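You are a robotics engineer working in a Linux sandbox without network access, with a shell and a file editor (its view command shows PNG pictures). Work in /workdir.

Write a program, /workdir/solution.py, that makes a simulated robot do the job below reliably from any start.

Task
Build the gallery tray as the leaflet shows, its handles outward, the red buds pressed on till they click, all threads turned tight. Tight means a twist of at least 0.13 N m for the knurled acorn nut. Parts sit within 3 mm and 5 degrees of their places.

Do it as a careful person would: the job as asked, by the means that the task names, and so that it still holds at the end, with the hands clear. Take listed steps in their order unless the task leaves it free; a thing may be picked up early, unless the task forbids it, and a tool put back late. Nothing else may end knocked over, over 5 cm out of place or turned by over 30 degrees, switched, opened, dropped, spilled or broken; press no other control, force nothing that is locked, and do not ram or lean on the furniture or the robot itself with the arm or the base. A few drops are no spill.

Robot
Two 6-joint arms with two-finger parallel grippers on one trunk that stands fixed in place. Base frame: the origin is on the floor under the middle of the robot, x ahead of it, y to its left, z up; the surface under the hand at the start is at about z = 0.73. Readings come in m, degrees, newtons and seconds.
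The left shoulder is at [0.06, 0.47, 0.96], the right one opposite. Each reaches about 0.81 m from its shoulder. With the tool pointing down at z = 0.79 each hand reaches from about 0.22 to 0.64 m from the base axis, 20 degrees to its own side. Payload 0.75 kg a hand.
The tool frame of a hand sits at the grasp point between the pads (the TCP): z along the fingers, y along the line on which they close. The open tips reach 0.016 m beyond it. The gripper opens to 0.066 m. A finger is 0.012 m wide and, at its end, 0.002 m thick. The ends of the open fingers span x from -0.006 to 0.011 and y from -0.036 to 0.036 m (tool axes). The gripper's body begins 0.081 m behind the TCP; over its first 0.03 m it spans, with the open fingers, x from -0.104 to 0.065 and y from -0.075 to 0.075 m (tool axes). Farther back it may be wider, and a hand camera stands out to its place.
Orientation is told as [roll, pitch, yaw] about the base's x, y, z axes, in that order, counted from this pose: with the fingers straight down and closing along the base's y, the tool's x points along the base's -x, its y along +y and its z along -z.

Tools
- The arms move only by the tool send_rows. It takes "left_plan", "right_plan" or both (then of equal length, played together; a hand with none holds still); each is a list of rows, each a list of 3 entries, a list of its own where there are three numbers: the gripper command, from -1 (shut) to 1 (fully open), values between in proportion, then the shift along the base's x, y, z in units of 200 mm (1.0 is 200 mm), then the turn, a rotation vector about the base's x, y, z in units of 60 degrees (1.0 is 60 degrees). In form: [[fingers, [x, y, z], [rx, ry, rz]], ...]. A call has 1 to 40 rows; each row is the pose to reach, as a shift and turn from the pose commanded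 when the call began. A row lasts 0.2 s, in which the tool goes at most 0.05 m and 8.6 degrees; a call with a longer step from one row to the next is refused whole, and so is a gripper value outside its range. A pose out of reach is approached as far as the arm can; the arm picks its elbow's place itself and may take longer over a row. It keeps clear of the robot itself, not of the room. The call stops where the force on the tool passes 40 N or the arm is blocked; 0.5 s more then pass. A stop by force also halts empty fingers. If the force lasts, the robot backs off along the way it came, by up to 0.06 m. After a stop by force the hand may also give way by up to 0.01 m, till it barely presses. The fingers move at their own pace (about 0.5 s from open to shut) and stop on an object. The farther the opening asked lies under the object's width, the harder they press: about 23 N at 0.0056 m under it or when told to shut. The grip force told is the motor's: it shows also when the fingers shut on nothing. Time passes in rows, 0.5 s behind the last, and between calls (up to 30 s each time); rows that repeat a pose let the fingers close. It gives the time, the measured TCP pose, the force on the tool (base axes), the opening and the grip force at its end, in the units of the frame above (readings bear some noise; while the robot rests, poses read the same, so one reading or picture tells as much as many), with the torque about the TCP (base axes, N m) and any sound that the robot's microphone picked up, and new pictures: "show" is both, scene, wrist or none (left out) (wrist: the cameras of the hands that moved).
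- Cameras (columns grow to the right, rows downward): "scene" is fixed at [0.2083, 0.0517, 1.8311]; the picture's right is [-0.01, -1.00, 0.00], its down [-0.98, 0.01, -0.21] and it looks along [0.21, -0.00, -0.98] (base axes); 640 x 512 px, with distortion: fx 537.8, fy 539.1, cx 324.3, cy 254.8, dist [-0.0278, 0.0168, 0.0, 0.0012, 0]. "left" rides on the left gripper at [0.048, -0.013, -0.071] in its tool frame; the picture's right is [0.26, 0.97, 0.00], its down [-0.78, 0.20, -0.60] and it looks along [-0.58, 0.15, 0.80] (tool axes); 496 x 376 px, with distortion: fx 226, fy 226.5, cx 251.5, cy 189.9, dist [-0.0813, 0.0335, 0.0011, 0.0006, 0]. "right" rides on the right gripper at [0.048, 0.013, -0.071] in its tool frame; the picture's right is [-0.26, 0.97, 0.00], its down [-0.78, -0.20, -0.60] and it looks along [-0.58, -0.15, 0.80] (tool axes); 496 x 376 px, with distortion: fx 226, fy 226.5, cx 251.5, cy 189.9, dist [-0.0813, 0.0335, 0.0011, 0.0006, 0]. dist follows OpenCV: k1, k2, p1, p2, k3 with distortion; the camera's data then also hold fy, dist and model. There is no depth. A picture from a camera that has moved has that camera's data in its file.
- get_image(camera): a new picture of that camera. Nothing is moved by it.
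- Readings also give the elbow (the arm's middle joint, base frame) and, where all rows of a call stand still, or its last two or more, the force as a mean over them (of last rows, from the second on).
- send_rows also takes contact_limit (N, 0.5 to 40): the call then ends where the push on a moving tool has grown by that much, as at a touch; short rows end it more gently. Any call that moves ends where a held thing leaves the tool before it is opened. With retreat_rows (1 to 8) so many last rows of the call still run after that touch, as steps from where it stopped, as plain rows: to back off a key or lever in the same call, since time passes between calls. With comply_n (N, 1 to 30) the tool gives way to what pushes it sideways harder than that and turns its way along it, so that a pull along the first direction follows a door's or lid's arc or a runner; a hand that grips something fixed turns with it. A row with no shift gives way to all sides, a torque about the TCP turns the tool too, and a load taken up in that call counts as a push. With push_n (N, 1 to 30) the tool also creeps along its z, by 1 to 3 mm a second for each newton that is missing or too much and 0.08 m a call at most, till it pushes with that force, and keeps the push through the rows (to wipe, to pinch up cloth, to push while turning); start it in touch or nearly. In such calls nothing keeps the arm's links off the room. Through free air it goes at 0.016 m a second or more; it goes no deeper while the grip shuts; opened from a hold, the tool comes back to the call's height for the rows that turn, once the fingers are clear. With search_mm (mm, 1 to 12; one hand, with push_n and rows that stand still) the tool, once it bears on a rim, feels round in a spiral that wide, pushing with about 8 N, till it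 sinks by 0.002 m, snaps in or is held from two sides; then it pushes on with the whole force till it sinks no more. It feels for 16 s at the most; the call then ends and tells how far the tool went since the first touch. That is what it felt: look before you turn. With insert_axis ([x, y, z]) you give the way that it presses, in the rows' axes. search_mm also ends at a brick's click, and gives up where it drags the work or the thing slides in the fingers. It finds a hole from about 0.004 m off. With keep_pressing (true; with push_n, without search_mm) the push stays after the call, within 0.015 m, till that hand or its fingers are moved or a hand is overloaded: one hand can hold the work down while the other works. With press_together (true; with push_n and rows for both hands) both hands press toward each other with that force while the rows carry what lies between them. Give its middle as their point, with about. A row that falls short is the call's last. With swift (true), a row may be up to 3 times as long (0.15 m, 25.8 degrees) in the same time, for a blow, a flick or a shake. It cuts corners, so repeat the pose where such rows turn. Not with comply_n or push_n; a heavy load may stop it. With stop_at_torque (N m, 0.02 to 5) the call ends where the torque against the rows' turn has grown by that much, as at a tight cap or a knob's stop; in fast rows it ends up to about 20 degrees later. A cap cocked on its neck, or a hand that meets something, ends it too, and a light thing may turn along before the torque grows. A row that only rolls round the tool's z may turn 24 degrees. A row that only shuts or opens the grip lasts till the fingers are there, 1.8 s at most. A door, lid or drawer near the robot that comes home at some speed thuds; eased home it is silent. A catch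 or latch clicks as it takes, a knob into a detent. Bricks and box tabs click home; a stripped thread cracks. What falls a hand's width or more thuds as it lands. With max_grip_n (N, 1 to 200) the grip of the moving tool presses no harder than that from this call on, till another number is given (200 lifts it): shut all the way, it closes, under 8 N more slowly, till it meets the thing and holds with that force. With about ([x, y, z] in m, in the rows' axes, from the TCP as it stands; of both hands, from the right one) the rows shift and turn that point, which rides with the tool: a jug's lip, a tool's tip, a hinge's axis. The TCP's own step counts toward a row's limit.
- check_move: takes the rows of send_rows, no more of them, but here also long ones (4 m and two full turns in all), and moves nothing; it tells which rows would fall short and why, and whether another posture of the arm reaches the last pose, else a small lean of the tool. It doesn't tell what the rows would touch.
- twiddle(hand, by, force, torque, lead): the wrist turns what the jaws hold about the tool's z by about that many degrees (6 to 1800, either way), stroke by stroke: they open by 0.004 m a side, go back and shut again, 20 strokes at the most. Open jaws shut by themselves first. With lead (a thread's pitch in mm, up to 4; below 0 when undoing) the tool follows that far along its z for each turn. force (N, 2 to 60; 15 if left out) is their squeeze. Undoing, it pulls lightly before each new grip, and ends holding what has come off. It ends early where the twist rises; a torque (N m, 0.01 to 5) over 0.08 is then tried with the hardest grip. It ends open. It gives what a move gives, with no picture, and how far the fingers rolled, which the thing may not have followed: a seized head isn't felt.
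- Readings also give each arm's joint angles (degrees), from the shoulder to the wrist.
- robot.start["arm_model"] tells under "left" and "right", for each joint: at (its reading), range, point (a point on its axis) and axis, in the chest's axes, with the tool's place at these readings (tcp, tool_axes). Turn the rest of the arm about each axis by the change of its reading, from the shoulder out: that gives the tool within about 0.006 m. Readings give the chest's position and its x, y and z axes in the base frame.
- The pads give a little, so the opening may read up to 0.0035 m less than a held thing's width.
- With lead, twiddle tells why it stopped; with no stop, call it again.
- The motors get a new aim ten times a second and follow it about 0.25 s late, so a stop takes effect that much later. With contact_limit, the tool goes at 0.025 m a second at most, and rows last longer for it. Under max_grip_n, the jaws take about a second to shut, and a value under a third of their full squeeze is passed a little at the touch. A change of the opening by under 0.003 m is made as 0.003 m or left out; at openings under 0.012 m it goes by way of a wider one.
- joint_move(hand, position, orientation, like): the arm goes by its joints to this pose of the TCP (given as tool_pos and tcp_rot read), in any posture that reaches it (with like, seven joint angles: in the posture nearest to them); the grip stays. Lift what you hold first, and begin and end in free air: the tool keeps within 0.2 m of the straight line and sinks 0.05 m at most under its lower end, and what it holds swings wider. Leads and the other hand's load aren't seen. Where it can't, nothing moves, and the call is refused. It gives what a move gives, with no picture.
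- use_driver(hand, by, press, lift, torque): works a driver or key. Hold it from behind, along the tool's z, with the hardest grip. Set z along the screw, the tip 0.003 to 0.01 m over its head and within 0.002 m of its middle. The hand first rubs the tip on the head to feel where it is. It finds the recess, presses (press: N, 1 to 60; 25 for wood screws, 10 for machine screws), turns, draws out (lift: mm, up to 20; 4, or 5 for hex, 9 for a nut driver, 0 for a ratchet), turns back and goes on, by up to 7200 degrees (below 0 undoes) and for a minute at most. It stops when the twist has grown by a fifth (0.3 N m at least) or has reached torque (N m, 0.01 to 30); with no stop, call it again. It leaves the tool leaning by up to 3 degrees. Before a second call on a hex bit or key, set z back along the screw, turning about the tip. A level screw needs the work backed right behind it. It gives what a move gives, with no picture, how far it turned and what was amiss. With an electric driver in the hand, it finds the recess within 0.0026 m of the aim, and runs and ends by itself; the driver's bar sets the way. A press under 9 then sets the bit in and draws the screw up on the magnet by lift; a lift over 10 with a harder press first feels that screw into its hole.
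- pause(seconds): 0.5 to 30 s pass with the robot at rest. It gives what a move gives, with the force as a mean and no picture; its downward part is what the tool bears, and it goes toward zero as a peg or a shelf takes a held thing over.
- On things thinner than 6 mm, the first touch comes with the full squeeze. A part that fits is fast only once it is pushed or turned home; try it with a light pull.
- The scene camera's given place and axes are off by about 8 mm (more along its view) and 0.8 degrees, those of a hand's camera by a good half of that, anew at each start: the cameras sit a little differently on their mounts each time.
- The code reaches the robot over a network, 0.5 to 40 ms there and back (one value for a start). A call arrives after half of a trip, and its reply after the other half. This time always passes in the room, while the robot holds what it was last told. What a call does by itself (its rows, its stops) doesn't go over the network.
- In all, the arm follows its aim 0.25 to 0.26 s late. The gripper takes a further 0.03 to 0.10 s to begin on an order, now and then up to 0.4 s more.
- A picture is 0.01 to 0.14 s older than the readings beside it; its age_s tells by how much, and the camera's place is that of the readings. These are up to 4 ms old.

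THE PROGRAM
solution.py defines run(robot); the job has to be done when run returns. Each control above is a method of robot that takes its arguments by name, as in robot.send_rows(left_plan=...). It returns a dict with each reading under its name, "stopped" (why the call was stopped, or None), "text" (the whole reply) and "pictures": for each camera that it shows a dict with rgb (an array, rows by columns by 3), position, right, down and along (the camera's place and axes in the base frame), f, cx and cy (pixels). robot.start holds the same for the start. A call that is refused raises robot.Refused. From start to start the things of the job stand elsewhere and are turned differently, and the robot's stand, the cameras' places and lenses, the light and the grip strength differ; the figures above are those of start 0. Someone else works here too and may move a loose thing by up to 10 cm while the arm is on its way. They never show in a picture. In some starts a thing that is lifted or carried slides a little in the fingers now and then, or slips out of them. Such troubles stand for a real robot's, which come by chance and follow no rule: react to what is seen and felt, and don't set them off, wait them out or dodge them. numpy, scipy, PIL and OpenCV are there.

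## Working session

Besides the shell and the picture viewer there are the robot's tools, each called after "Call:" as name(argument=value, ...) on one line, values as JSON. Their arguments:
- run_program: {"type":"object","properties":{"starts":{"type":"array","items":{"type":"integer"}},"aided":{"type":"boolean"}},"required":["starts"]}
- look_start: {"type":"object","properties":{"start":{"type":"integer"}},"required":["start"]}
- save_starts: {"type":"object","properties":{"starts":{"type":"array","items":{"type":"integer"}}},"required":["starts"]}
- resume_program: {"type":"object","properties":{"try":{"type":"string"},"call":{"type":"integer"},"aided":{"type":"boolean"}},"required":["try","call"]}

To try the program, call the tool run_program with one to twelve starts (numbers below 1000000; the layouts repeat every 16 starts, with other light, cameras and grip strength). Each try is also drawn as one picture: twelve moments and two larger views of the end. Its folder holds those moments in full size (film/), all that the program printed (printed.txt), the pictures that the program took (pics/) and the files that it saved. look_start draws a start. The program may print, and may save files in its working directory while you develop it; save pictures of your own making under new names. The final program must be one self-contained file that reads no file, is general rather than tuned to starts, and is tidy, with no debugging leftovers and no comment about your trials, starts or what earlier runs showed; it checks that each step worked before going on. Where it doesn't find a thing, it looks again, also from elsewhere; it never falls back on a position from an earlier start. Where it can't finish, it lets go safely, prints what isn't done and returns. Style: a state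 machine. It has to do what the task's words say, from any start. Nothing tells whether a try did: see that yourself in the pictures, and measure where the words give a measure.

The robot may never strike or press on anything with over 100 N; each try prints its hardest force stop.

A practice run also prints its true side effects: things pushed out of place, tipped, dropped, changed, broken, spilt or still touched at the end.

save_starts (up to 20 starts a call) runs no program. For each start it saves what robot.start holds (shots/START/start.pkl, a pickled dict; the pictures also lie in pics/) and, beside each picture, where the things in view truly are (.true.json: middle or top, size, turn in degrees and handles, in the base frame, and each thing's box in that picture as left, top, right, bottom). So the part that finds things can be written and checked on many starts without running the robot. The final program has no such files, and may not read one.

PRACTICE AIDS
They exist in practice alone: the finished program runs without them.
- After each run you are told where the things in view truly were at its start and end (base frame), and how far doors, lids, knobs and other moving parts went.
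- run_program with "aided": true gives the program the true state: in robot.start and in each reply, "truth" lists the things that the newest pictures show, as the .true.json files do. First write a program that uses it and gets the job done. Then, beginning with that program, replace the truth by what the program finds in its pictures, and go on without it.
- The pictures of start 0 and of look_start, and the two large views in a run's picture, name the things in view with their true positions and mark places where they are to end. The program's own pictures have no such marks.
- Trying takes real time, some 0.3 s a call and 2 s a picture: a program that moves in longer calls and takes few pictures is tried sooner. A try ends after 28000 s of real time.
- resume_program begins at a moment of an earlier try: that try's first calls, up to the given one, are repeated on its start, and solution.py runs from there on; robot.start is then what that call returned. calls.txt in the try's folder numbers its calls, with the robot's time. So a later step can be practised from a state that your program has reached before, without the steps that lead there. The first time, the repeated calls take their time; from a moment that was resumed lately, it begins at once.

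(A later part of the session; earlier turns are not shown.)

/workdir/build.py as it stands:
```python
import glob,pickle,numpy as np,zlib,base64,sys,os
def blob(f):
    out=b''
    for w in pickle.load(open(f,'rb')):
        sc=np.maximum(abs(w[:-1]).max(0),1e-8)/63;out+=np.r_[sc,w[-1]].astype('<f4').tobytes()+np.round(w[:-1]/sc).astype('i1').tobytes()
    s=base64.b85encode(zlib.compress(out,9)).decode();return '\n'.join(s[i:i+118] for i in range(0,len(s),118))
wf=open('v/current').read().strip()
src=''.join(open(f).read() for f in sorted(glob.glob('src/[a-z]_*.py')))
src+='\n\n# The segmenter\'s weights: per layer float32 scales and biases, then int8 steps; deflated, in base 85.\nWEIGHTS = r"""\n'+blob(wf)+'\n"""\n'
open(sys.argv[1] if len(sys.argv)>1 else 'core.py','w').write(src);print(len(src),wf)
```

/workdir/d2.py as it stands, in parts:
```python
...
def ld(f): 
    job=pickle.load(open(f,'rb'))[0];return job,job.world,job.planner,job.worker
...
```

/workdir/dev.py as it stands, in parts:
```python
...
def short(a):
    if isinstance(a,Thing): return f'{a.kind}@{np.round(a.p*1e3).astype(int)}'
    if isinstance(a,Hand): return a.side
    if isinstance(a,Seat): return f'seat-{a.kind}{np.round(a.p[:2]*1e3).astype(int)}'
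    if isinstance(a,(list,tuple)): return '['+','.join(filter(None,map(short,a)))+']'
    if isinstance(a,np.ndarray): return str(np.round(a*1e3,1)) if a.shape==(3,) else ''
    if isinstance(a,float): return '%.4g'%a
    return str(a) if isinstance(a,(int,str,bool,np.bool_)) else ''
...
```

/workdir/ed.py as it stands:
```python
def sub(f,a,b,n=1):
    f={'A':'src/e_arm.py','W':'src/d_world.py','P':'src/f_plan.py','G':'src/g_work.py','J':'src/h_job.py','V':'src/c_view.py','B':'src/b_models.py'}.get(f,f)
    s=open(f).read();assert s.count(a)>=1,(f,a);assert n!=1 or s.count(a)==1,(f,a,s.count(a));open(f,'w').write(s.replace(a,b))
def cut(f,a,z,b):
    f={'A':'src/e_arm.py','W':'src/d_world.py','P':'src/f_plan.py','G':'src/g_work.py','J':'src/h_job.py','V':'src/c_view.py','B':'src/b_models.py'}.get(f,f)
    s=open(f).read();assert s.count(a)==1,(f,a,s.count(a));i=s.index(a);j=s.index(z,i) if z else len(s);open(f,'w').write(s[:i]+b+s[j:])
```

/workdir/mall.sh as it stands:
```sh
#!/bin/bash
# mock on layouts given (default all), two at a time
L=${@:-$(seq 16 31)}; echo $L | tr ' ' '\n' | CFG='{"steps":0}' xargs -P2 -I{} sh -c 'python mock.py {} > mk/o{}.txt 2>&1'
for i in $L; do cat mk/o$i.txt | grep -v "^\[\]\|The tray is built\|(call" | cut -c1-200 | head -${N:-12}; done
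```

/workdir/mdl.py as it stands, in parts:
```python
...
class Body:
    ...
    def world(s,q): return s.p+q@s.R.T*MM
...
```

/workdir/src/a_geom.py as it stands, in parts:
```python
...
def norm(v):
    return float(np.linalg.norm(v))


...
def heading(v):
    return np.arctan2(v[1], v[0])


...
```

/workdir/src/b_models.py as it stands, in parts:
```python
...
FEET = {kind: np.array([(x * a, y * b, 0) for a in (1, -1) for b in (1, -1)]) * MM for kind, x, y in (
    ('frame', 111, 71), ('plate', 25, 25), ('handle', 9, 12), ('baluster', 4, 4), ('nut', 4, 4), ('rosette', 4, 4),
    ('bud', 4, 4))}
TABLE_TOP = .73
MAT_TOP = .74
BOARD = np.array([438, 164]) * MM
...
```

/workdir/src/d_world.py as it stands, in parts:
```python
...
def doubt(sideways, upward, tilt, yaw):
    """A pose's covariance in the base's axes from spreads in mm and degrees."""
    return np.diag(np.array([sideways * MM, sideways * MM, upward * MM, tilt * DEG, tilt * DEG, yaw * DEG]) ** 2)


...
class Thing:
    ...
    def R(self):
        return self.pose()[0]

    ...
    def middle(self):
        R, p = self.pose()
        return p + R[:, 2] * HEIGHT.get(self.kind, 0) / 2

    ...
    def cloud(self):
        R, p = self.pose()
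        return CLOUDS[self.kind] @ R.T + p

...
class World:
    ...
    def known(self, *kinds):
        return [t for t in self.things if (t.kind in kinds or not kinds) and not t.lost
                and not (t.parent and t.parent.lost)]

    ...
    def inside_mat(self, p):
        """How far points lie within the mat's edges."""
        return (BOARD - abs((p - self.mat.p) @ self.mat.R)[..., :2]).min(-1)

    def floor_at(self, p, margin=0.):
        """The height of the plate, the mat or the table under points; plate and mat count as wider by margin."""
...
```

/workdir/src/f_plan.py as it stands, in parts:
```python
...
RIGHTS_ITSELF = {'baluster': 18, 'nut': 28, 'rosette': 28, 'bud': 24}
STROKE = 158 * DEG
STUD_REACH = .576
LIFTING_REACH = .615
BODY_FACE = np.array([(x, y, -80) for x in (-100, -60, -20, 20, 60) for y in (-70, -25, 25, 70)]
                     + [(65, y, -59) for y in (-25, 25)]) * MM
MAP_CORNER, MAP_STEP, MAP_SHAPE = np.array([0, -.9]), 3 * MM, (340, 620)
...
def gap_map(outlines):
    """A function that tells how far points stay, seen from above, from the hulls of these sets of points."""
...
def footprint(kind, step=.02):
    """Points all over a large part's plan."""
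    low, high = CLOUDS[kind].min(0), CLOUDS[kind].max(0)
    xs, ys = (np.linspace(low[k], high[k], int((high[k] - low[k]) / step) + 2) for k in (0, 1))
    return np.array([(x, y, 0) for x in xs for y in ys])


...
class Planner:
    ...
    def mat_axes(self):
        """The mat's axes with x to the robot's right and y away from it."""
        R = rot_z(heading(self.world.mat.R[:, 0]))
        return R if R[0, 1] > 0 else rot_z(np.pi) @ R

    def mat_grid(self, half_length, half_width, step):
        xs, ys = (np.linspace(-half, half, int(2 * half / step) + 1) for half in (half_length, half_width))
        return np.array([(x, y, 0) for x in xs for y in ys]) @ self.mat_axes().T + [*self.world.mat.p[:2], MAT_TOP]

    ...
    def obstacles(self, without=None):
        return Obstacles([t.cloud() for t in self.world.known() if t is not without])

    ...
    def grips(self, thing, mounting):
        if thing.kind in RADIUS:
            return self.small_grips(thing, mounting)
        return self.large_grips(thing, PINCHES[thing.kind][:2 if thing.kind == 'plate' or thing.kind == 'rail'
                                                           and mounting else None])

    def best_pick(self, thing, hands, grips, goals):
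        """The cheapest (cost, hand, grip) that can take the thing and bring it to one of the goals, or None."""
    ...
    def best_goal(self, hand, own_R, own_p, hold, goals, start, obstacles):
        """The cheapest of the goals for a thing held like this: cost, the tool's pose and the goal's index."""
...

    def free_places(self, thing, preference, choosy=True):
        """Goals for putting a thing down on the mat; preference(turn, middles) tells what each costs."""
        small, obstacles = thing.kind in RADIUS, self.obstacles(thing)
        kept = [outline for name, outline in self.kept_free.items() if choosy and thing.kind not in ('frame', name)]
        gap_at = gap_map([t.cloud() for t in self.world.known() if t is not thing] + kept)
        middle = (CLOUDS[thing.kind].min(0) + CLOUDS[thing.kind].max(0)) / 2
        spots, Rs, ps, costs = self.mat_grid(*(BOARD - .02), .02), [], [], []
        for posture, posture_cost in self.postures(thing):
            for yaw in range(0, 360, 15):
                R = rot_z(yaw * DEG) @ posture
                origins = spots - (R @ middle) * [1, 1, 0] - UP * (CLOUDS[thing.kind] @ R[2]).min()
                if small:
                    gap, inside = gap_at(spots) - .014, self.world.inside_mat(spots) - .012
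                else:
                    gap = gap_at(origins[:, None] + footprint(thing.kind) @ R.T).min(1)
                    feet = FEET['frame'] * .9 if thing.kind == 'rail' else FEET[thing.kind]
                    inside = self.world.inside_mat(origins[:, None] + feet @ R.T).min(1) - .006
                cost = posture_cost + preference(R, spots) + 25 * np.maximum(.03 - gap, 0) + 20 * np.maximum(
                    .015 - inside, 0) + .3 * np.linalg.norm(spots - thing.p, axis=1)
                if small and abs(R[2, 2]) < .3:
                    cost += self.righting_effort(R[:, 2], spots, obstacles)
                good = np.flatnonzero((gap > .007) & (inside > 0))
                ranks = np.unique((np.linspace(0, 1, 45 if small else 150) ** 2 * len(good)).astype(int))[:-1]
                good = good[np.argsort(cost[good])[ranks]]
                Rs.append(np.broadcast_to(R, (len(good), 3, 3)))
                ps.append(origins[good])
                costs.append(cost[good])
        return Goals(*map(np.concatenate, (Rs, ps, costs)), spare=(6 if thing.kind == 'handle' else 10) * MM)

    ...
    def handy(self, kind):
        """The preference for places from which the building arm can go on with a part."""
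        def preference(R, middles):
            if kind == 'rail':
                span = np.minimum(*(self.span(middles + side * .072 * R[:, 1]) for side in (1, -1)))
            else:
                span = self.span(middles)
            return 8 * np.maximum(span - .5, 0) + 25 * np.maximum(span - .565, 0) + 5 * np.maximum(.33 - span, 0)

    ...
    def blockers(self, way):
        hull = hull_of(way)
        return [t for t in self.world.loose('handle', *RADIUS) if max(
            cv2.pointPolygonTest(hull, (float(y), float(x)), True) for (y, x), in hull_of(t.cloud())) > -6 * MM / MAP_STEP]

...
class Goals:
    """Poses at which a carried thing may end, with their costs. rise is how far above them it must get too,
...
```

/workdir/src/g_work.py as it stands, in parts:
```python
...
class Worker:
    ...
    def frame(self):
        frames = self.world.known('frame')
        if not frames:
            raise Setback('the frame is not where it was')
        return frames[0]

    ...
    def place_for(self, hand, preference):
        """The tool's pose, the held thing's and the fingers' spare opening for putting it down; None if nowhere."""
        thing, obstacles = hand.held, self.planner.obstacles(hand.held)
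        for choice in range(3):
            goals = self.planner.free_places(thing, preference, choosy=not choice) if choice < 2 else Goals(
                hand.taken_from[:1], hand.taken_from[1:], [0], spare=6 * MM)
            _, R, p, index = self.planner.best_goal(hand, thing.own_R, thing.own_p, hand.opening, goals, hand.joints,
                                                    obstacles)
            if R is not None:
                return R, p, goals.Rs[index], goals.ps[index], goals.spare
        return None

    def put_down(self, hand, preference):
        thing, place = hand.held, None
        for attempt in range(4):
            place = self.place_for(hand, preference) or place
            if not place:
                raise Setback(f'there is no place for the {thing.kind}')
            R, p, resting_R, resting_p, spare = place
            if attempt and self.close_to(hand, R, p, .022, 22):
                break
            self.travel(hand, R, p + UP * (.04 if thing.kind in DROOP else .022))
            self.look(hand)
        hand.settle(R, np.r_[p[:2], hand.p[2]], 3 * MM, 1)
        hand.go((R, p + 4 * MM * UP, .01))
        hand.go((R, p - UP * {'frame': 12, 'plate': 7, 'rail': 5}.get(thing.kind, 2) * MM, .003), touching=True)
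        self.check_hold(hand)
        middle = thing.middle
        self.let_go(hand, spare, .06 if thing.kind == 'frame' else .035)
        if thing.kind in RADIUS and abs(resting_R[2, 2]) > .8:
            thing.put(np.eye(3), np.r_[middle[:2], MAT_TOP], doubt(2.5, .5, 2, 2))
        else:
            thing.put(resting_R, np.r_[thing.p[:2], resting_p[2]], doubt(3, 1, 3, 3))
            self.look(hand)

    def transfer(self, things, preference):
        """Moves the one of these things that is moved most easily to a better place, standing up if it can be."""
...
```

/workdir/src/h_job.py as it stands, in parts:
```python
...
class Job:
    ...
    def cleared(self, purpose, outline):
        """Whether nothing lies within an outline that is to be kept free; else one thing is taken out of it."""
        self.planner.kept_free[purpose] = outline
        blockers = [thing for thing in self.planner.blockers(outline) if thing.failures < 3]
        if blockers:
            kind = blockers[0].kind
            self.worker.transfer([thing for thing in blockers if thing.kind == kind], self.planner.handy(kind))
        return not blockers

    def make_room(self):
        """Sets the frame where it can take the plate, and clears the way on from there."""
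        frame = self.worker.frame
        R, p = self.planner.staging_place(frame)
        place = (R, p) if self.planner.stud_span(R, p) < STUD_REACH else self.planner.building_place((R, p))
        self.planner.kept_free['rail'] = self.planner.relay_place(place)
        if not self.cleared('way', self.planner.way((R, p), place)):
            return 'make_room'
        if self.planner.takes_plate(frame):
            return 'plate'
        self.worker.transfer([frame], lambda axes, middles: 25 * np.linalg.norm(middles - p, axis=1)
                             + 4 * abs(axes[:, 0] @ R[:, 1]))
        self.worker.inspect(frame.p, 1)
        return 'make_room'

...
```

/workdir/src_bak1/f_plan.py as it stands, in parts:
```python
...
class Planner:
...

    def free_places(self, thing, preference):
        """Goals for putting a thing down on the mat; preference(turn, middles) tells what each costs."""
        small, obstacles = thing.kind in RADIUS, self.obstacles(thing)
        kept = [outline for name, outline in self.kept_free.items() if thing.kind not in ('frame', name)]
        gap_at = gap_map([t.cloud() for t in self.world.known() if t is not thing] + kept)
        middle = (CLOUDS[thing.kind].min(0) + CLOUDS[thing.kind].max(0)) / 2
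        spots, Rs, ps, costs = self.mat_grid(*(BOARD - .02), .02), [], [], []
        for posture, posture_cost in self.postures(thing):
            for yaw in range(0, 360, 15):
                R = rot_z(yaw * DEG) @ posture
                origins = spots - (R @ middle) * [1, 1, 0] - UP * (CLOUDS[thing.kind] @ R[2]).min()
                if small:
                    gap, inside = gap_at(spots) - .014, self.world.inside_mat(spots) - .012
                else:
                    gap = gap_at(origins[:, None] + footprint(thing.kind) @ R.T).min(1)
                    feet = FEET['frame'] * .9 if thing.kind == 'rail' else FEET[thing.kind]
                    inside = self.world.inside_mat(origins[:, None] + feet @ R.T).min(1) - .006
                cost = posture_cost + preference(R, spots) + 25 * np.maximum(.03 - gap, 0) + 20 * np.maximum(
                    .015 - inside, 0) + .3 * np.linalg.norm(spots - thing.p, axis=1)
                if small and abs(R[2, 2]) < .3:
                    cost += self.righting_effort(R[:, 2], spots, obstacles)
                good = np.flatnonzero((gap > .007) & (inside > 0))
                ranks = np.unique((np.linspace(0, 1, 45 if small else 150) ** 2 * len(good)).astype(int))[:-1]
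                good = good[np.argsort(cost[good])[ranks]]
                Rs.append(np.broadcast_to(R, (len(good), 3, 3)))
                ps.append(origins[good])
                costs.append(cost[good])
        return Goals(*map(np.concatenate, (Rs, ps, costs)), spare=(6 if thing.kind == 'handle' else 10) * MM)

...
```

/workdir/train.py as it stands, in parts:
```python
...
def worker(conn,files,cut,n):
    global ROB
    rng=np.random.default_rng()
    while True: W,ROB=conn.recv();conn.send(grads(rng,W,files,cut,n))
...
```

```bash
cd /workdir; cat mk/o23.txt | head; ./trc mk/23 20 100 170 | head -90; cat mk/o29.txt | tail -3
```

```text
# 23
Giving up: the step "make_room" does not work out.
  (call 314)
Not done: 1 x plate, 6 x baluster, 1 x rail, 2 x handle, 4 x nut, 2 x rosette, 2 x bud
state make_room calls 317 sim 319s real 61s cpu 31s setbacks 1
['plate', 'baluster', 'baluster', 'baluster', 'baluster', 'baluster', 'baluster', 'rail', 'handle', 'handle', 'rosette', 'rosette', 'nut', 'nut', 'nut', 'bud', 'bud', 'nut']
  21   29.7   go l 1 [430. 260. 930.] miss [0.  0.3 0.5] [-0.  -0.1 -0. ]  op66.0 Fz0 q [30 17 93  0 70 35]
  23   33.5   go l 1 [500. 280. 930.] miss [ 0.3  0.1 -0.3] [-0.  0. -0.]  op66.0 Fz0 q [ 23  27  77   0  76 -57]
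  25   36.9   go l 1 [330. 400. 930.] miss [-0.1  0.1  0.1] [ 0. -0.  0.]  op66.0 Fz0 q [ 15  -9 126   0  63  10]
  27   40.3   go l 1 [470. 400. 950.] miss [ 0.2  0.1 -0.1] [0. 0. 0.]  op66.0 Fz0 q [13 13 95 -8 71 81]
  28   40.3   add plate@[593 339 740] t0
  28   40.3   add rail@[ 590 -252  740] t0
  28   40.3   add frame@[587  45 740] t0
  28   40.3   add handle@[ 404 -375  740] t0
  28   40.3   add handle@[452 447 740] t0
  28   40.3   add nut@[ 466 -157  749] t88
  28   40.3   add rosette@[468 -77 740] t1
  28   40.3   look r 5 plat:1.00/92 rail:0.95/413 fram:0.99/479 | frame[-0.5  0.   0.2]t0/0
  28   40.3   add baluster@[316 239 737] t87
  28   40.3   add baluster@[401 168 740] t1
  28   40.3   add nut@[ 344 -241  730] t3
  28   40.3   add nut@[403  25 749] t89
  28   40.3   add rosette@[358 -20 737] t42
  28   40.3   add bud@[341 -58 740] t111
  28   40.3   add bud@[419  -7 747] t91
  28   40.3   look r 7 plat:0.97/102 rail:0.97/204 fram:0.99/478 | frame[-0.5  0.1  0.2]t0/0
  28   40.3   add nut@[ 447 -249  749] t89
  28   40.3   look r 9 rail:0.99/399 fram:0.99/348 | frame[-0.4  0.1  0.2]t0/0
  28   40.3   look r 11 rail:0.84/474 fram:0.99/431 | frame[-0.4  0.1  0.2]t0/0
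  28   40.3   look r 13 rail:0.97/373 fram:1.00/161 | frame[-0.4  0.1  0.2]t0/0
  28   40.3   look r 15 rail:0.84/343 | 
  28   40.3   add baluster@[453 176 740] t1
  28   40.3   look l 18 plat:1.00/272 rail:0.97/96 fram:0.99/483 | frame[-0.4  0.2  0.2]t0/0
  28   40.3   add baluster@[363 284 740] t1
  28   40.3   add baluster@[321 320 739] t90
  28   40.3   add baluster@[363  94 739] t1
  28   40.3   look l 20 plat:0.99/96 rail:0.96/127 fram:0.99/481 | frame[-0.3  0.2  0.2]t0/0
  28   40.3   look l 22 plat:0.99/265 fram:0.99/327 | frame[-0.3  0.2  0.2]t0/0
  28   40.3   look l 24 plat:1.00/276 fram:0.99/446 | frame[-0.3  0.2  0.2]t0/0
  28   40.3   look l 26 plat:0.99/283 fram:1.00/178 | frame[-0.3  0.2  0.2]t0/0
  28   40.3   look l 28 plat:1.00/215 | 
  28   40.3 search [[524.1  45.1 740. ]]
  28   40.3 search -> True
  28   40.3 ===== make_room
  28   40.3 transfer [[handle@[451 450 740]]]
  28   40.3   pick [handle@[451 450 740],[left,right],False]
  28   40.3     grasp [handle@[451 450 740],[left,right]]
  29   43.9       go l 2 [451.7 502.2 795.1] miss [-0.3 -0.4 -0.4] [ 0.   0.1 -0. ]  op28.0 Fz0 q [-16  30 105  28  57  54]
  30   43.9       look l 30 plat:1.00/139 | 
  31   45.7       go l 1 [451.7 502.2 761.4] miss [ 0.2  0.2 -0.1] [-0. -0.  0.]  op28.0 Fz0 q [-16  35 105  30  53  51]
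  32   46.6       line_up 0.2 [ 0.1 -0.1  0. ] h4.2
  33   47.7       sink 756.4 miss -0.1 off [ 0.  -0.1 -0.1] op28.0 Fz0
  34   48.4       fingers [] -> 18.9
  34   48.4   put_down [left]
  35   53.1     go l 3 [456.7 454.2 779. ] miss [-0.3 -0.1 -0.2] [-0.   0.  -0.1]  op18.9 Fz0 q [ -9  32 107  31  52  57]
  36   53.1     look l 36 plat:1.00/168 hand*:1.00/179 | handle[-0.1  0.3  0.5]t0/0
  37   54.7     go l 1 [456.5 454.3 760.7] miss [-0.2  0.1 -0.1] [-0.   0.1 -0. ]  op18.9 Fz0 q [ -9  34 107  33  49  55]
  38   56.0     go l 1 [456.5 454.3 754.7] miss [0.3 0.1 2.1] [ 0.  -0.1 -0.1] T op18.9 Fz0 q [ -9  35 107  33  49  55]
  38   56.0     let_go [left,0.006,0.035]
  39   56.7       fingers [0.02492] -> 24.9
  40   58.2       go l 1 [456.8 454.4 789.8] miss [0.2 0.1 0.7] [ 0. -0.  0.]  op24.9 Fz0 q [ -9  30 107  31  53  58]
  41   58.2     look l 41 plat:1.00/178 | 
  41   58.2 ===== make_room
  41   58.2 transfer [[handle@[457 402 740]]]
  41   58.2   pick [handle@[457 402 740],[left,right],False]
  41   58.2     grasp [handle@[457 402 740],[left,right]]
  42   59.4       go l 1 [456.9 454.6 795.4] miss [0.4 0.4 0.6] [ 0.  -0.1  0.1]  op28.0 Fz0 q [ -9  29 106  30  54  58]
  43   59.4       look l 43 plat:1.00/183 | 
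  44   61.2       go l 1 [457.  454.6 761.8] miss [ 0.  -0.2 -0.4] [-0.   0.  -0.1]  op28.0 Fz0 q [ -9  34 106  32  50  55]
  45   62.1       line_up 0.2 [-0.  -0.2  0. ] h4.1
  46   63.2       sink 756.8 miss -0.3 off [-0.2 -0.2 -0.3] op28.0 Fz0
  47   63.9       fingers [] -> 18.9
  47   63.9   put_down [left]
  48   65.0     go l 1 [456.7 454.2 778.3] miss [-0.1  0.1  0.4] [ 0. -0.  0.]  op18.9 Fz0 q [ -9  32 107  31  52  57]
  49   65.0     look l 49 plat:1.00/168 hand*:1.00/176 | handle[-0.1  0.3  0.2]t0/0
  50   66.6     go l 1 [456.7 454.3 760.3] miss [ 0.1 -0.1 -0.3] [-0.   0.  -0.1]  op18.9 Fz0 q [ -9  34 106  32  50  56]
  51   67.9     go l 1 [456.7 454.3 754.3] miss [-0.5 -0.2  1.9] [-0.  -0.  -0.2] T op18.9 Fz0 q [ -9  35 106  32  50  55]
  51   67.9     let_go [left,0.006,0.035]
  52   68.6       fingers [0.02492] -> 24.9
  53   70.1       go l 1 [455.9 454.1 788.7] miss [-0.4 -0.   0.2] [ 0.   0.1 -0. ]  op24.9 Fz0 q [ -9  30 107  30  54  59]
  54   70.1     look l 54 plat:1.00/173 | 
  54   70.1 ===== make_room
  54   70.1 transfer [[handle@[456 402 740]]]
  54   70.1   pick [handle@[456 402 740],[left,right],False]
  54   70.1     grasp [handle@[456 402 740],[left,right]]
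  55   71.5       go l 1 [456.1 454.4 795.3] miss [0.2 0.3 0.4] [-0.  -0.1  0.1]  op28.0 Fz0 q [ -9  29 107  31  54  58]
  56   71.5       look l 56 plat:1.00/181 | 
  57   73.3       go l 1 [456.1 454.4 761.7] miss [-0.  -0.2 -0.5] [-0.   0.1 -0. ]  op28.0 Fz0 q [ -9  34 107  33  50  55]
  58   74.2       line_up 0.1 [-0.1 -0.1  0. ] h4.0
  59   75.3       sink 756.7 miss -0.3 off [-0.2 -0.1 -0.3] op28.0 Fz0
  60   76.0       fingers [] -> 18.9
  60   76.0   put_down [left]
  61   77.1     go l 1 [456.7 454.3 778.3] miss [-0.3 -0.   0.2] [0. 0. 0.]  op18.9 Fz0 q [ -9  32 107  31  52  57]
  62   77.1     look l 62 plat:1.00/166 hand*:1.00/176 | handle[-0.1  0.4  0.3]t0/0
  63   78.7     go l 1 [456.7 454.3 760.2] miss [ 0.1 -0.1 -0.4] [-0.  0. -0.]  op18.9 Fz0 q [ -9  34 106  32  50  56]
  64   80.0     go l 1 [456.7 454.3 754.2] miss [-0.6 -0.1  1.9] [-0.  -0.  -0.2] T op18.9 Fz0 q [ -9  35 106  32  50  55]
The tray is built.
state done calls 760 sim 1150s real 102s cpu 66s setbacks 0
[]
```

```bash
cd /workdir; cat d2.py; cat plan.py | head -30; ls mk/23/ck | head
```

```text
from dev import *
import glob,__main__
class Obj: pass
class Arm: pass
__main__.Obj,__main__.Arm=Obj,Arm
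def ld(f): 
    job=pickle.load(open(f,'rb'))[0];return job,job.world,job.planner,job.worker
if __name__=='__main__':
  for f in sys.argv[1:]:
    job,W,P,w=ld(f);t=W.known('plate')[0];h=w.left;goals=P.seat_goals(w.frame,job.open_seats('plate'));ob=P.obstacles(t)
    print(f,short(w.frame),heading(w.frame.R[:,0])/DEG,short(t),'effort',P.plate_effort(*w.frame.pose()))
    for g in P.grips(t,True):
        e=h.effort(g.R,g.p)
        if e==np.inf: continue
        out=[]
        for d in(1,12,23):
            R,p=drooped(*t.pose(),g.pad,d);Rs,ps,_=goals.tool_poses(g.R.T@R,(p-g.p)@g.R);k=np.argmin(P.span(ps))
            out.append('%.1f q%s/%d c%.1f'%(P.best_goal(h,g.R.T@R,(p-g.p)@g.R,g.hold,goals,h.solve(g.R,g.p),ob)[0],np.round(h.solve(Rs[k],ps[k])/DEG).astype(int)[1:],h.solve(Rs[k],ps[k]+goals.rise*UP)[2]/DEG,P.crowding(Rs[k],ps[k],g.hold+.006,ob.points,.001)))
        print(short(g.pad),'%.1f %.1f %.1f'%(g.cost,e,P.crowding(g.R,P.off_the_floor(g).p,g.width,ob.points)),out)
"""plan drawings of checkpoints"""
import dev,sys,pickle,mont
from dev import *
try: from mock import Obj,Arm
except Exception: pass
COL=dict(frame=(0,0,0),plate=(0,0,160),rail=(0,160,200),handle=(120,120,120),baluster=(255,0,0),rosette=(200,0,200),nut=(0,170,255),bud=(0,0,255),mat=(0,160,0))
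def plan(job,name=''):
    im=np.full((270,600,3),255,'u1');U=lambda p:np.stack([(.66-p[...,1])*520,(.73-p[...,0])*520],-1).astype('i4');W=job.world
    for y in(.47,-.47): cv2.circle(im,tuple(map(int,U(np.array([.06,y])))),int(.585*520),(200,200,200))
    for k in job.planner.kept_free.values(): cv2.polylines(im,[cv2.convexHull(U(k))],True,(255,220,180))
    for t in [W.mat]+W.known():
        if t is None: continue
        c=t.cloud()
        if t.kind in('mat','plate'): cv2.polylines(im,[cv2.convexHull(U(c))],True,COL[t.kind])
        else:
            for u in U(c): im[np.clip(u[1],0,269),np.clip(u[0],0,599)]=COL[t.kind]
    cv2.putText(im,name+' '+job.state,(5,262),0,.45,(0,0,0));return im
if __name__=='__main__':
    mont.mont([plan(pickle.load(open(f,'rb'))[0],f[-22:]) for f in sys.argv[1:]],2,'v/m.png')
0000.pkl
0028.pkl
0041.pkl
0054.pkl
0067.pkl
0080.pkl
0093.pkl
0106.pkl
0119.pkl
0132.pkl
```

```bash
cd /workdir; rm -f v/m.png; python plan.py mk/23/ck/0028.pkl mk/23/ck/0054.pkl mk/29/ck/0028.pkl; cat > d3.py <<'EOF'
from d2 import *
job,W,P,w=ld('mk/23/ck/0054.pkl');t=[t for t in W.known('handle') if t.p[1]>0][0]
g=P.free_places(t,P.handy('handle'));print(len(g.costs),g.least)
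pl=P.best_pick(t,W.hands,P.grips(t,False),g);print(pl[0],pl[2].pad,pl[2].cost);h,gr=pl[1:]
r=P.best_goal(h,gr.R.T@t.R,(t.p-gr.p)@gr.R,gr.hold,g,h.joints,P.obstacles(t));print(r[0],g.ps[r[3]],g.costs[r[3]],heading(g.Rs[r[3]][:,0])/DEG,heading(t.R[:,0])/DEG,t.p)
for k,o in P.kept_free.items(): print(k,[short(b) for b in P.blockers(o)])
EOF
python d3.py
```

```text
55 5.692872514521758
9.764856687142675 [0.5 0.4 0.7] 2.544360832891175
7.229203226572926 [ 0.4 -0.2  0.7] 6.111009475753775 -135.02911951271344 179.73791849442475 [0.5 0.4 0.7]
battens []
rail ['rosette@[468 -77 740]', 'baluster@[401 168 740]', 'nut@[403  25 750]', 'bud@[418  -7 749]']
way ['handle@[456 402 740]', 'baluster@[453 175 740]']
```

View /workdir/v/m.png

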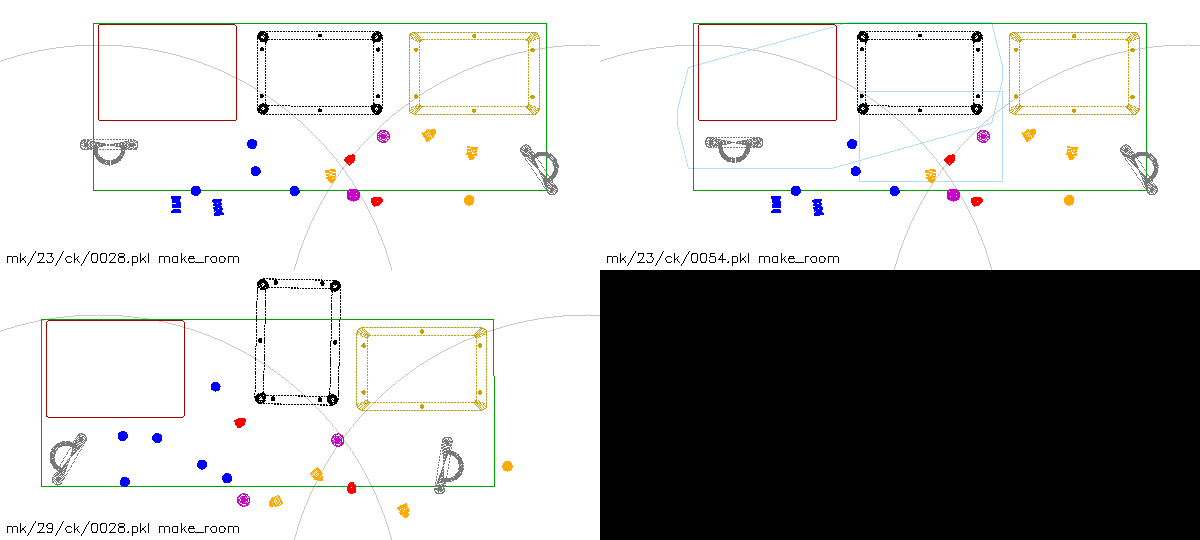

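```bash
cd /workdir; cat > e1.py <<'EOF'
from ed import *
sub('P',"def free_places(self, thing, preference, choosy=True):","def free_places(self, thing, preference):")
sub('P',"""        kept = [outline for name, outline in self.kept_free.items() if choosy and thing.kind not in ('frame', name)]
        gap_at = gap_map([t.cloud() for t in self.world.known() if t is not thing] + kept)
""","""        gap_at = gap_map([t.cloud() for t in self.world.known() if t is not thing])
        kept = [(KEEPING_FREE[name], gap_map([outline])) for name, outline in self.kept_free.items()
                if thing.kind not in ('frame', name)]
""")
sub('P',"""                if small:
                    gap, inside = gap_at(spots) - .014, self.world.inside_mat(spots) - .012
                else:
                    gap = gap_at(origins[:, None] + footprint(thing.kind) @ R.T).min(1)
                    feet = FEET['frame'] * .9 if thing.kind == 'rail' else FEET[thing.kind]
                    inside = self.world.inside_mat(origins[:, None] + feet @ R.T).min(1) - .006
""","""                if small:
                    plan, width, inside = spots[:, None], .014, self.world.inside_mat(spots) - .012
                else:
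                    plan, width = origins[:, None] + footprint(thing.kind) @ R.T, 0
                    feet = FEET['frame'] * .9 if thing.kind == 'rail' else FEET[thing.kind]
                    inside = self.world.inside_mat(origins[:, None] + feet @ R.T).min(1) - .006
                gap = gap_at(plan).min(1) - width
""")
sub('P',"""                if small and abs(R[2, 2]) < .3:
""","""                for weight, kept_gap_at in kept:
                    kept_gap = kept_gap_at(plan).min(1) - width
                    cost += weight * (kept_gap < 8 * MM) + 15 * np.maximum(.025 - kept_gap, 0)
                if small and abs(R[2, 2]) < .3:
""")
sub('P',"STROKE = 158 * DEG\n","# The cost of putting a thing down in the tray's way, on the rail's battens or where the rail is to be handed on.\nKEEPING_FREE = {'way': 7, 'battens': 9, 'rail': 2}\nSTROKE = 158 * DEG\n")
sub('G',"""        for choice in range(3):
            goals = self.planner.free_places(thing, preference, choosy=not choice) if choice < 2 else Goals(
                hand.taken_from[:1], hand.taken_from[1:], [0], spare=6 * MM)
""","""        back = Goals(hand.taken_from[:1], hand.taken_from[1:], [0], spare=6 * MM)
        for goals in (self.planner.free_places(thing, preference), back):
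""")
sub('J',"""            self.worker.transfer([thing for thing in blockers if thing.kind == kind], self.planner.handy(kind))
""","""            self.worker.transfer([thing for thing in blockers if thing.kind == kind], self.planner.handy(kind))
            self.worker.subject.failures += self.worker.subject in self.planner.blockers(outline)
""")
sub('J',"""            return 'plate'
        self.worker.transfer([frame]""","""            return 'plate'
        haul = self.planner.haul(self.hand, frame.p)
        if haul.any() and not self.cleared('way', np.r_[frame.cloud(), frame.cloud() + 1.3 * haul]):
            return 'make_room'
        self.worker.transfer([frame]""")
EOF
python e1.py && python build.py && ./mall.sh 23 26; ./trc mk/29 28 75 150 | head -70; tail -1 v/w3.log
```

```text
431492 v/w2.pkl
# 23
  MOCK 341 hand in floor -0.006093701607780777
Setback in step "handle": there is no way to take the handle.
Setback in step "handle": there is no way to take the handle.
Setback in step "handle": there is no way to take the handle.
Setback in step "handle": there is no way to take the handle.
Setback in step "handle": there is no way to take the handle.
Setback in step "handle": there is no way to take the handle.
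HALT setbacks
state handle calls 429 sim 590s real 95s cpu 49s setbacks 6
['handle', 'rosette', 'rosette', 'nut', 'nut', 'nut', 'bud', 'bud', 'nut']
# 26
  MOCK 82 left hits frame -4.0
  MOCK 83 left hits frame -1.8
  MOCK 292 hand in floor -0.0020646247661397776
  MOCK 307 hand in floor -0.005970104510151675
  MOCK 470 left hits handle -1.7
  MOCK 471 left hits handle -1.8
  MOCK 533 left hits handle -1.8
  MOCK 534 left hits handle -1.7
  MOCK 599 left hits handle -1.5
  MOCK 600 left hits handle -1.6
  MOCK 664 left hits handle -1.1
  28   40.3   add plate@[542 438 740] t0
  28   40.3   add rail@[ 539 -153  740] t0
  28   40.3   add frame@[590  87 740] t0
  28   40.3   add handle@[ 353 -192  740] t0
  28   40.3   add handle@[368 525 740] t0
  28   40.3   look r 5 plat:1.00/28 rail:0.99/642 fram:0.97/493 | frame[-0.2  0.6  0.3]t3/3
  28   40.3   add baluster@[329 222 740] t0
  28   40.3   add nut@[ 277 -113  739] t88
  28   40.3   add nut@[288 121 739] t89
  28   40.3   add nut@[344  56 749] t89
  28   40.3   add rosette@[288 191 730] t1
  28   40.3   add rosette@[403  10 740] t0
  28   40.3   add bud@[303 -17 750] t108
  28   40.3   look r 7 plat:0.99/46 rail:0.99/329 fram:0.99/353 | frame[-0.2  0.7  0.4]t3/3
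  28   40.3   add nut@[ 352 -316  730] t0
  28   40.3   look r 9 rail:0.98/513 fram:0.99/273 | frame[-0.2  0.7  0.4]t3/3
  28   40.3   look r 11 rail:1.00/506 fram:0.99/408 | frame[-0.2  0.7  0.4]t3/3
  28   40.3   look r 13 rail:0.98/383 | 
  28   40.3   look r 15 rail:1.00/68 | 
  28   40.3   add baluster@[506 246 740] t1
  28   40.3   look l 18 plat:1.00/182 rail:0.93/248 fram:0.99/524 | frame[-0.2  0.6  0.4]t3/3
  28   40.3   add baluster@[356 271 740] t1
  28   40.3   look l 20 plat:0.98/109 rail:0.98/291 fram:0.97/393 | frame[-0.1  0.6  0.4]t3/3
  28   40.3   add baluster@[323 419 741] t0
  28   40.3   add baluster@[407 358 740] t0
  28   40.3   add baluster@[411 424 740] t1
  28   40.3   add bud@[434 205 748] t96
  28   40.3   look l 22 plat:0.99/356 rail:0.94/19 fram:0.99/561 | frame[-0.1  0.6  0.4]t3/3
  28   40.3   look l 24 plat:1.00/175 rail:0.93/103 fram:0.99/494 | frame[-0.1  0.6  0.4]t3/3
  28   40.3   look l 26 plat:0.99/284 fram:0.99/202 | frame[-0.1  0.6  0.4]t3/3
  28   40.3   look l 28 plat:0.93/266 | 
  28   40.3 search [[474.2 145.5 740. ]]
  28   40.3 search -> True
  28   40.3 ===== make_room
  28   40.3 transfer [[baluster@[506 245 740]]]
  28   40.3   pick [baluster@[506 245 740],[left,right],False]
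  28   40.3     grasp [baluster@[506 245 740],[left,right]]
  29   43.5       go l 2 [507.  249.8 798.2] miss [-0.5 -0.3 -0.5] [ 0.   0.1 -0. ]  op30.0 Fz0 q [ 27  41  79  -3  61 101]
  30   43.5       look l 30 plat:0.98/416 | 
  31   45.3       go l 1 [507.  249.8 771. ] miss [-0.3 -0.1 -0.4] [ 0.  0. -0.]  op30.0 Fz0 q [ 27  44  79  -3  58 101]
  32   46.2       line_up 0.2 [-0.  -0.2  0. ] h4.6
  33   47.3       sink 766.0 miss -0.2 off [-0.2 -0.2 -0.2] op30.0 Fz0
  34   48.0       fingers [] -> 16.8
  34   48.0   put_down [left]
  35   52.3     go l 3 [353.5 342.  787.8] miss [-0.1  0.1 -0. ] [0. 0. 0.]  op16.8 Fz0 q [ 25  18 126  -3  38  68]
  36   52.3     look l 36 plat:0.99/422 balu*:0.96/85 | baluster[-0.4  0.5 -0. ]t0/0
  37   53.9     go l 1 [353.6 342.1 769.7] miss [ 0.2 -0.1  0.1] [-0. -0.  0.]  op16.8 Fz0 q [ 24  21 126  -2  35  67]
  38   55.4     go l 1 [353.6 342.1 763.7] miss [ 0.2 -0.1  1.5] [-0. -0.  0.] T op16.8 Fz0 q [ 24  21 126  -2  34  67]
  38   55.4     let_go [left,0.01,0.035]
  39   56.1       fingers [0.02683] -> 26.8
  40   57.6       go l 1 [353.9 342.  798.8] miss [ 0.4 -0.3  0.6] [-0.1 -0.1 -0.1]  op26.8 Fz0 q [ 24  16 126  -2  40  67]
  40   57.6 ===== make_room
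  40   57.6 transfer [[bud@[433 205 751]]]
  40   57.6   pick [bud@[433 205 751],[left,right],False]
  40   57.6     grasp [bud@[433 205 751],[left,right]]
  41   63.5       go l 3 [439.8 193.2 785.6] miss [-0.4 -0.2 -0.4] [ 0.  0. -0.]  op28.8 Fz0 q [ 38  41  82  -6  64 -23]
  42   63.5       look l 42 plat:1.00/12 rail:0.99/142 fram:0.99/629 | frame[-0.1  0.6  0.4]t3/3
  43   65.1       go l 1 [439.8 193.2 764.8] miss [-0.2 -0.  -0.3] [0.  0.  0.1]  op28.8 Fz0 q [ 38  44  82  -6  61 -23]
  44   66.0       line_up 0.2 [-0.1 -0.1  0. ] h4.5
  45   67.1       sink 759.8 miss -0.1 off [-0.2 -0.1 -0.1] op28.8 Fz0
  46   67.8       fingers [] -> 15.4
  46   67.8   put_down [left]
  47   72.3     go l 3 [329.6 153.6 781. ] miss [-0.3 -0.1 -0.1] [ 0.   0.  -0.1]  op15.4 Fz0 q [ 49  30 105   2  45 -63]
  48   72.3     look l 48 rail:0.94/219 fram:1.00/151 bud*:0.98/69 | frame[-0.1  0.6  0.4]t3/3 bud[-0.3  0.4 -0.1]t90/90
  49   73.9     go l 1 [329.6 153.6 762.9] miss [-0.   0.1 -0.1] [ 0.  -0.  -0.1]  op15.4 Fz0 q [ 49  32 105   2  42 -63]
  50   75.2     go l 1 [329.6 153.6 756.9] miss [0.  0.3 1.4] [0. 0. 0.] T op15.4 Fz0 q [ 49  33 105   3  41 -63]
  50   75.2     let_go [left,0.01,0.035]
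  51   75.9       fingers [0.02544] -> 25.4
  52   77.4       go l 1 [329.6 153.9 791.7] miss [ 0.4 -0.4  0.9] [-0.1 -0.1  0. ]  op25.4 Fz0 q [ 49  28 105   2  46 -63]
  53   77.4     look l 53 rail:0.94/231 fram:1.00/194 | frame[-0.1  0.6  0.4]t3/3
2210 0.25 [0.6313 0.7674]
```

```bash
cd /workdir; ls mk/23/ck | tail -4; rm -f v/m.png; python plan.py mk/23/ck/$(ls mk/23/ck | grep ^s | head -1); ./trc mk/23 380 430 150 | grep -v "go \|look" | head -40
```

```text
s0421.pkl
s0423.pkl
s0425.pkl
s0427.pkl
 383  530.9       line_up 0.2 [0.  0.2 0. ] h4.7
 384  532.0       sink 757.7 miss -0.2 off [-0.1  0.1 -0.2] op25.5 Fz0
 385  532.7       fingers [] -> 18.9
 385  532.7   put_down [right]
 390  543.6       fingers [0.02491] -> 24.9
 392  545.1 ===== handle
 392  545.1 find [handle]
 392  545.1 find [handle]
 392  545.1 pick [handle@[379  20 740],[left],True]
 392  545.1   grasp [handle@[379  20 740],[left]]
 398  560.6     line_up 0.3 [-0.2 -0.2  0. ] h4.4
 399  561.7     sink 757.8 miss -0.4 off [-0.4 -0.1 -0.4] op25.5 Fz0
 400  562.4     fingers [] -> 18.9
 400  562.4 mount [[seat-handle[112   0],seat-handle[-112    0]]]
 400  562.4   engage []
 408  571.1     slip_on [0]
 410  573.2       line_up 0.2 [0.1 0.2 0. ] h4.6
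 411  573.2       MOCK on [0.3 0.3]
 411  574.9       sink 826.2 miss 0.1 off [-2.9  0.3 -8.8] op18.9 Fz0
 412  574.9     slip_on -> True
 412  574.9   engage -> True
 412  574.9 push_home []
 415  577.9   fingers [0.0249] -> 24.9
 417  579.8 attach [handle@[504 465 802],seat-handle[112   0]]
 417  579.8 ===== handle
 417  579.8 find [handle]
 417  579.8 find [handle]
 417  579.8 transfer [[handle@[457 443 740]]]
 417  579.8   pick [handle@[457 443 740],[left,right],False]
 417  579.8     grasp [handle@[457 443 740],[left,right]]
 417  579.8       SETBACK there is no way to take the handle
 417  579.8 free_hands []
 418  580.8     fingers [0.0319] -> 31.9
 419  582.1 ===== handle
 419  582.1 find [handle]
 419  582.1 find [handle]
 419  582.1 transfer [[handle@[457 443 740]]]
 419  582.1   pick [handle@[457 443 740],[left,right],False]
 419  582.1     grasp [handle@[457 443 740],[left,right]]
 419  582.1       SETBACK there is no way to take the handle
```

```bash
cd /workdir; grep -n "=====\|transfer\|drag\|hits\|touches" mk/23/trace.txt | head -30 | cut -c1-120
```

```text
1:   0    0.0 ===== survey
52:  28   40.3 ===== make_room
53:  28   40.3 transfer [[handle@[451 450 740]]]
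71:  41   54.2 ===== make_room
72:  41   54.2 transfer [[handle@[456 443 740]]]
90:  54   66.5 ===== make_room
91:  54   66.5 transfer [[handle@[456 443 740]]]
109:  67   78.8 ===== make_room
110:  67   78.8 transfer [[baluster@[453 175 740]]]
127:  79   97.5 ===== make_room
128:  79   97.5 ===== plate
179: 115  138.9 ===== draw
180: 115  138.9 drag [plate@[590  45 762],[503.8 352.4 740. ]]
203: 135  173.6 ===== draw
204: 135  173.6 ===== baluster
238: 156  198.1 ===== baluster
272: 177  221.6 ===== baluster
306: 198  246.1 ===== baluster
340: 219  272.6 ===== baluster
342: 219  272.6 transfer [[baluster@[316 239 738],baluster@[321 321 737]]]
359: 232  295.6 ===== baluster
393: 253  322.0 ===== baluster
395: 253  322.0 transfer [[baluster@[321 321 737]]]
412: 266  352.8 ===== baluster
446: 287  380.2 ===== baluster
447: 287  380.2 ===== rail
450: 287  380.2 transfer [[rosette@[468 -77 740]]]
467: 300  403.8 ===== rail
470: 300  403.8 transfer [[nut@[403  25 750]]]
487: 312  424.6 ===== rail
```

View /workdir/v/m.png

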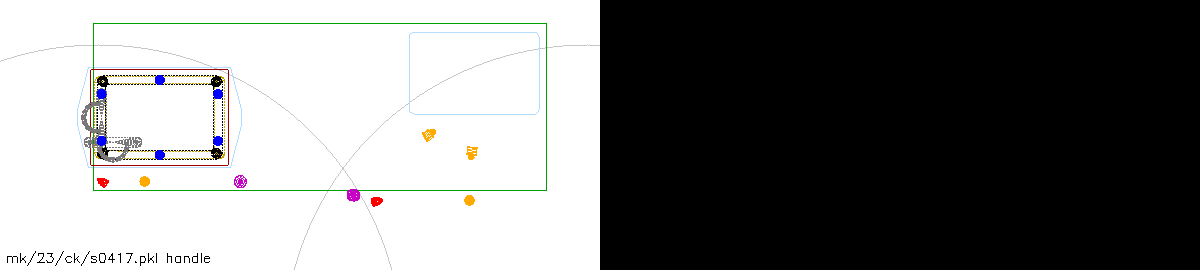

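```bash
cd /workdir; cat > e1.py <<'EOF'
from ed import *
sub('P','"""Goals for putting a thing down on the mat; preference(turn, middles) tells what each costs."""','"""Goals for putting a thing down on the mat or before it; preference(turn, middles) tells what each costs."""')
sub('P',"""        spots, Rs, ps, costs = self.mat_grid(*(BOARD - .02), .02), [], [], []
        for posture""","""        spots = self.mat_grid(BOARD[0] - .02, BOARD[1] + .03, .02) - .05 * self.mat_axes()[:, 1]
        spots, Rs, ps, costs = spots[spots[:, 0] > NEAREST_PLACE], [], [], []
        for posture""")
sub('P',"""                gap = gap_at(plan).min(1) - width
""","""                gap, before = gap_at(plan).min(1) - width, -self.world.inside_mat(plan).max(1) - width - .006
                before[plan[..., 0].min(1) < NEAREST_PLACE - .01] = -1
                origins[before > 0, 2] -= MAT_TOP - TABLE_TOP
                inside = np.maximum(inside, before)
""")
sub('P',"""                    .015 - inside, 0) + .3 * np.linalg.norm(spots - thing.p, axis=1)
""","""                    .015 - inside, 0) + .3 * np.linalg.norm(spots - thing.p, axis=1) + .4 * (before > 0)
""")
sub('P',"LIFTING_REACH = .615\n","LIFTING_REACH = .615\nNEAREST_PLACE = .285\n")
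sub('G',"np.r_[middle[:2], MAT_TOP], doubt(2.5, .5, 2, 2))","np.r_[middle[:2], self.world.floor_at(middle)], doubt(2.5, .5, 2, 2))")
EOF
python e1.py && python build.py && ./mall.sh 23 30;  grep -n "=====\|transfer\|drag\|hits\|touches" mk/23/trace.txt | head -12 | cut -c1-120; ./trc mk/29 55 75 150 | head -40; tail -1 v/w3.log
```

```text
431908 v/w2.pkl
# 23
  MOCK 274 hand in floor -0.0022950483939842004
  MOCK 315 hand in floor -0.006165263552621925
  MOCK 458 left hits handle -1.4
  MOCK 459 left hits handle -1.5
  MOCK 528 left hits handle -1.7
  MOCK 529 left hits handle -1.8
  MOCK 592 left hits handle -1.4
  MOCK 593 left hits handle -1.5
  MOCK 655 left hits handle -1.3
  MOCK 656 left hits handle -1.2
  MOCK 657 left hits handle -1.2
# 30
  MOCK 46 left hits frame -1.6
  MOCK 56 left hits frame -9.9
  MOCK 57 left hits frame -2.9
  MOCK 93 left hits frame -11.0
  MOCK 94 left hits frame -8.4
  MOCK 282 hand in floor -0.0051735634909423345
  MOCK 434 left hits handle -1.5
  MOCK 435 left hits handle -1.4
  MOCK 436 left hits handle -1.3
  MOCK 497 left hits handle -1.3
  MOCK 498 left hits handle -1.2
1:   0    0.0 ===== survey
52:  28   40.3 ===== make_room
53:  28   40.3 transfer [[handle@[451 450 740]]]
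71:  41   56.8 ===== make_room
72:  41   56.8 transfer [[baluster@[453 175 740]]]
89:  53   75.3 ===== make_room
90:  53   75.3 ===== plate
141:  89  117.7 ===== draw
142:  89  117.7 drag [plate@[590  45 762],[503.8 352.3 740. ]]
165: 109  152.4 ===== draw
166: 109  152.4 ===== baluster
200: 130  176.9 ===== baluster
  55   82.6       look l 55 plat:1.00/211 rail:0.98/250 fram:0.99/933 | frame[-0.1  0.6  0.5]t3/3
  56   84.8       go l 1 [593.  159.3 782.4] miss [-0.   0.2 -0.5] [0. 0. 0.]  op22.0 Fz0 q [  35   56   57  -18   52 -140]
  57   85.7       line_up 0.1 [-0.1 -0.   0. ] h5.0
  58   85.7       MOCK left hits frame -1.7
  58   86.8       sink 777.4 miss -0.3 off [-0.2  0.  -0.3] op22.0 Fz0
  59   87.5       fingers [] -> 5.0
  60   91.4     go l 2 [560.9 182.  809.1] miss [ 0.2 -0.   1.1] [-0.1 -0.1  0. ] T op5.0 Fz0 q [  33   43   76  -11   41 -144]
  61   92.9     go l 1 [560.9 182.  827.1] miss [ 0.3 -0.2  1.3] [-0.  -0.1 -0.1]  op5.0 Fz0 q [  33   41   76  -11   43 -144]
  62   92.9     look l 62 plat:1.00/193 rail:0.53/111 fram*:1.00/810 | frame[-0.2  0.8  0.5]t3/3
  62   92.9   put_down [left]
  63   95.1     go l 1 [561.4 181.9 853.2] miss [ 0.1 -0.1  0.1] [-0.  0.  0.]  op5.0 Fz0 q [  33   39   75  -10   47 -145]
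  64  102.0     go l 2 [461.8 154.7 821.9] miss [-0.8 -0.1 -1.5] [0.1 0.1 0. ]  op5.0 Fz0 q [ 47  49  62 -25  82 -37]
  65  102.0     look l 65 rail:0.87/23 fram*:1.00/810 | frame[-0.3  0.5  0.4]t0/0
  66  104.0     go l 1 [461.8 154.6 785.9] miss [-0.3  0.3 -1. ] [0.1 0.1 0. ]  op5.0 Fz0 q [ 47  53  63 -25  78 -35]
  67  106.1     go l 1 [461.8 154.6 769.9] miss [-0.7  0.3 12.6] [-0.1 -0.1  0.6] T op5.0 Fz0 q [ 47  53  63 -25  78 -35]
  67  106.1     let_go [left,0.01,0.06]
  68  106.1       MOCK left hits frame -7.6
  68  106.8       fingers [0.01503] -> 15.0
  69  106.8       MOCK left hits frame -2.4
  69  108.7       go l 1 [460.9 155.2 828.7] miss [ 0.4 -0.2  1.2] [-0.1 -0.1  0. ]  op15.0 Fz0 q [ 47  49  62 -25  83 -37]
  70  108.7     look l 70 plat:0.97/43 rail:0.99/149 fram:0.91/979 | frame[-0.2  0.5  0.3]t0/0
  70  108.7 inspect [[535.3 156.8 740.3],1]
  71  111.9   go l 2 [550.  189.5 909.5] miss [ 0.1  0.  -0.5] [ 0.   0.  -0.1]  op66.0 Fz0 q [ 27  47  46   9  86 -81]
  72  111.9   look l 72 rail:0.92/159 fram:0.96/553 | frame[-0.1  0.6  0.3]t0/0
  72  111.9 ===== make_room
  72  111.9 ===== plate
  72  111.9 find [plate]
  72  111.9 find [plate]
  72  111.9 pick [plate@[540 438 740],[left],True]
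  72  111.9   grasp [plate@[540 438 740],[left]]
  73  115.7     go l 2 [448.1 434.3 784.2] miss [-0.5  0.2 -0.4] [ 0.   0.1 -0. ]  op14.0 Fz0 q [  6  27 110  -3  45 -85]
  74  115.7     look l 74 plat:1.00/367 fram:0.99/312 | frame[-0.2  0.6  0.3]t0/0
  75  117.3     go l 1 [448.1 434.2 764.2] miss [-0.3  0.2 -0.3] [ 0.1  0.  -0. ]  op14.0 Fz0 q [  6  30 110  -3  42 -85]
2838 0.35 [0.6348 0.7669]
```

```bash
cd /workdir; grep -n "=====\|transfer\|drag\|inspect" mk/30/trace.txt | head -20 | cut -c1-120; rm -f v/m.png; python plan.py mk/30/ck/0028.pkl $(ls mk/30/ck/0*.pkl | sed -n 4,6p)
```

```text
1:   0    0.0 ===== survey
52:  28   40.3 ===== make_room
53:  28   40.3 transfer [[baluster@[630 275 730]]]
71:  41   60.5 ===== make_room
72:  41   60.5 transfer [[frame@[614 125 735]]]
97:  58   87.3 inspect [[524.5 155.2 740. ],1]
100:  60   89.7 ===== make_room
101:  60   89.7 ===== plate
154:  96  130.0 ===== draw
155:  96  130.0 drag [plate@[525 155 762],[522.4 443.6 740. ]]
173: 112  155.8   inspect [[523.  443.7 740. ],2]
178: 116  163.7 ===== draw
179: 116  163.7 ===== baluster
213: 137  187.8 ===== baluster
247: 158  212.1 ===== baluster
281: 179  237.4 ===== baluster
315: 200  264.9 ===== baluster
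349: 221  291.2 ===== baluster
383: 242  317.7 ===== baluster
384: 242  317.7 ===== rail
```

```bash
cd /workdir; sleep 570; tail -1 v/w3.log
```

```text
6271 0.7 [0.49   0.8195]
```

```bash
cd /workdir; for i in $(seq 57); do grep -q done v/w3.log && break; sleep 10; done; tail -3 v/w3.log
```

```text
8432 0.9 [0.4266 0.8418]
8947 0.95 [0.4085 0.8486]
done 9439
```

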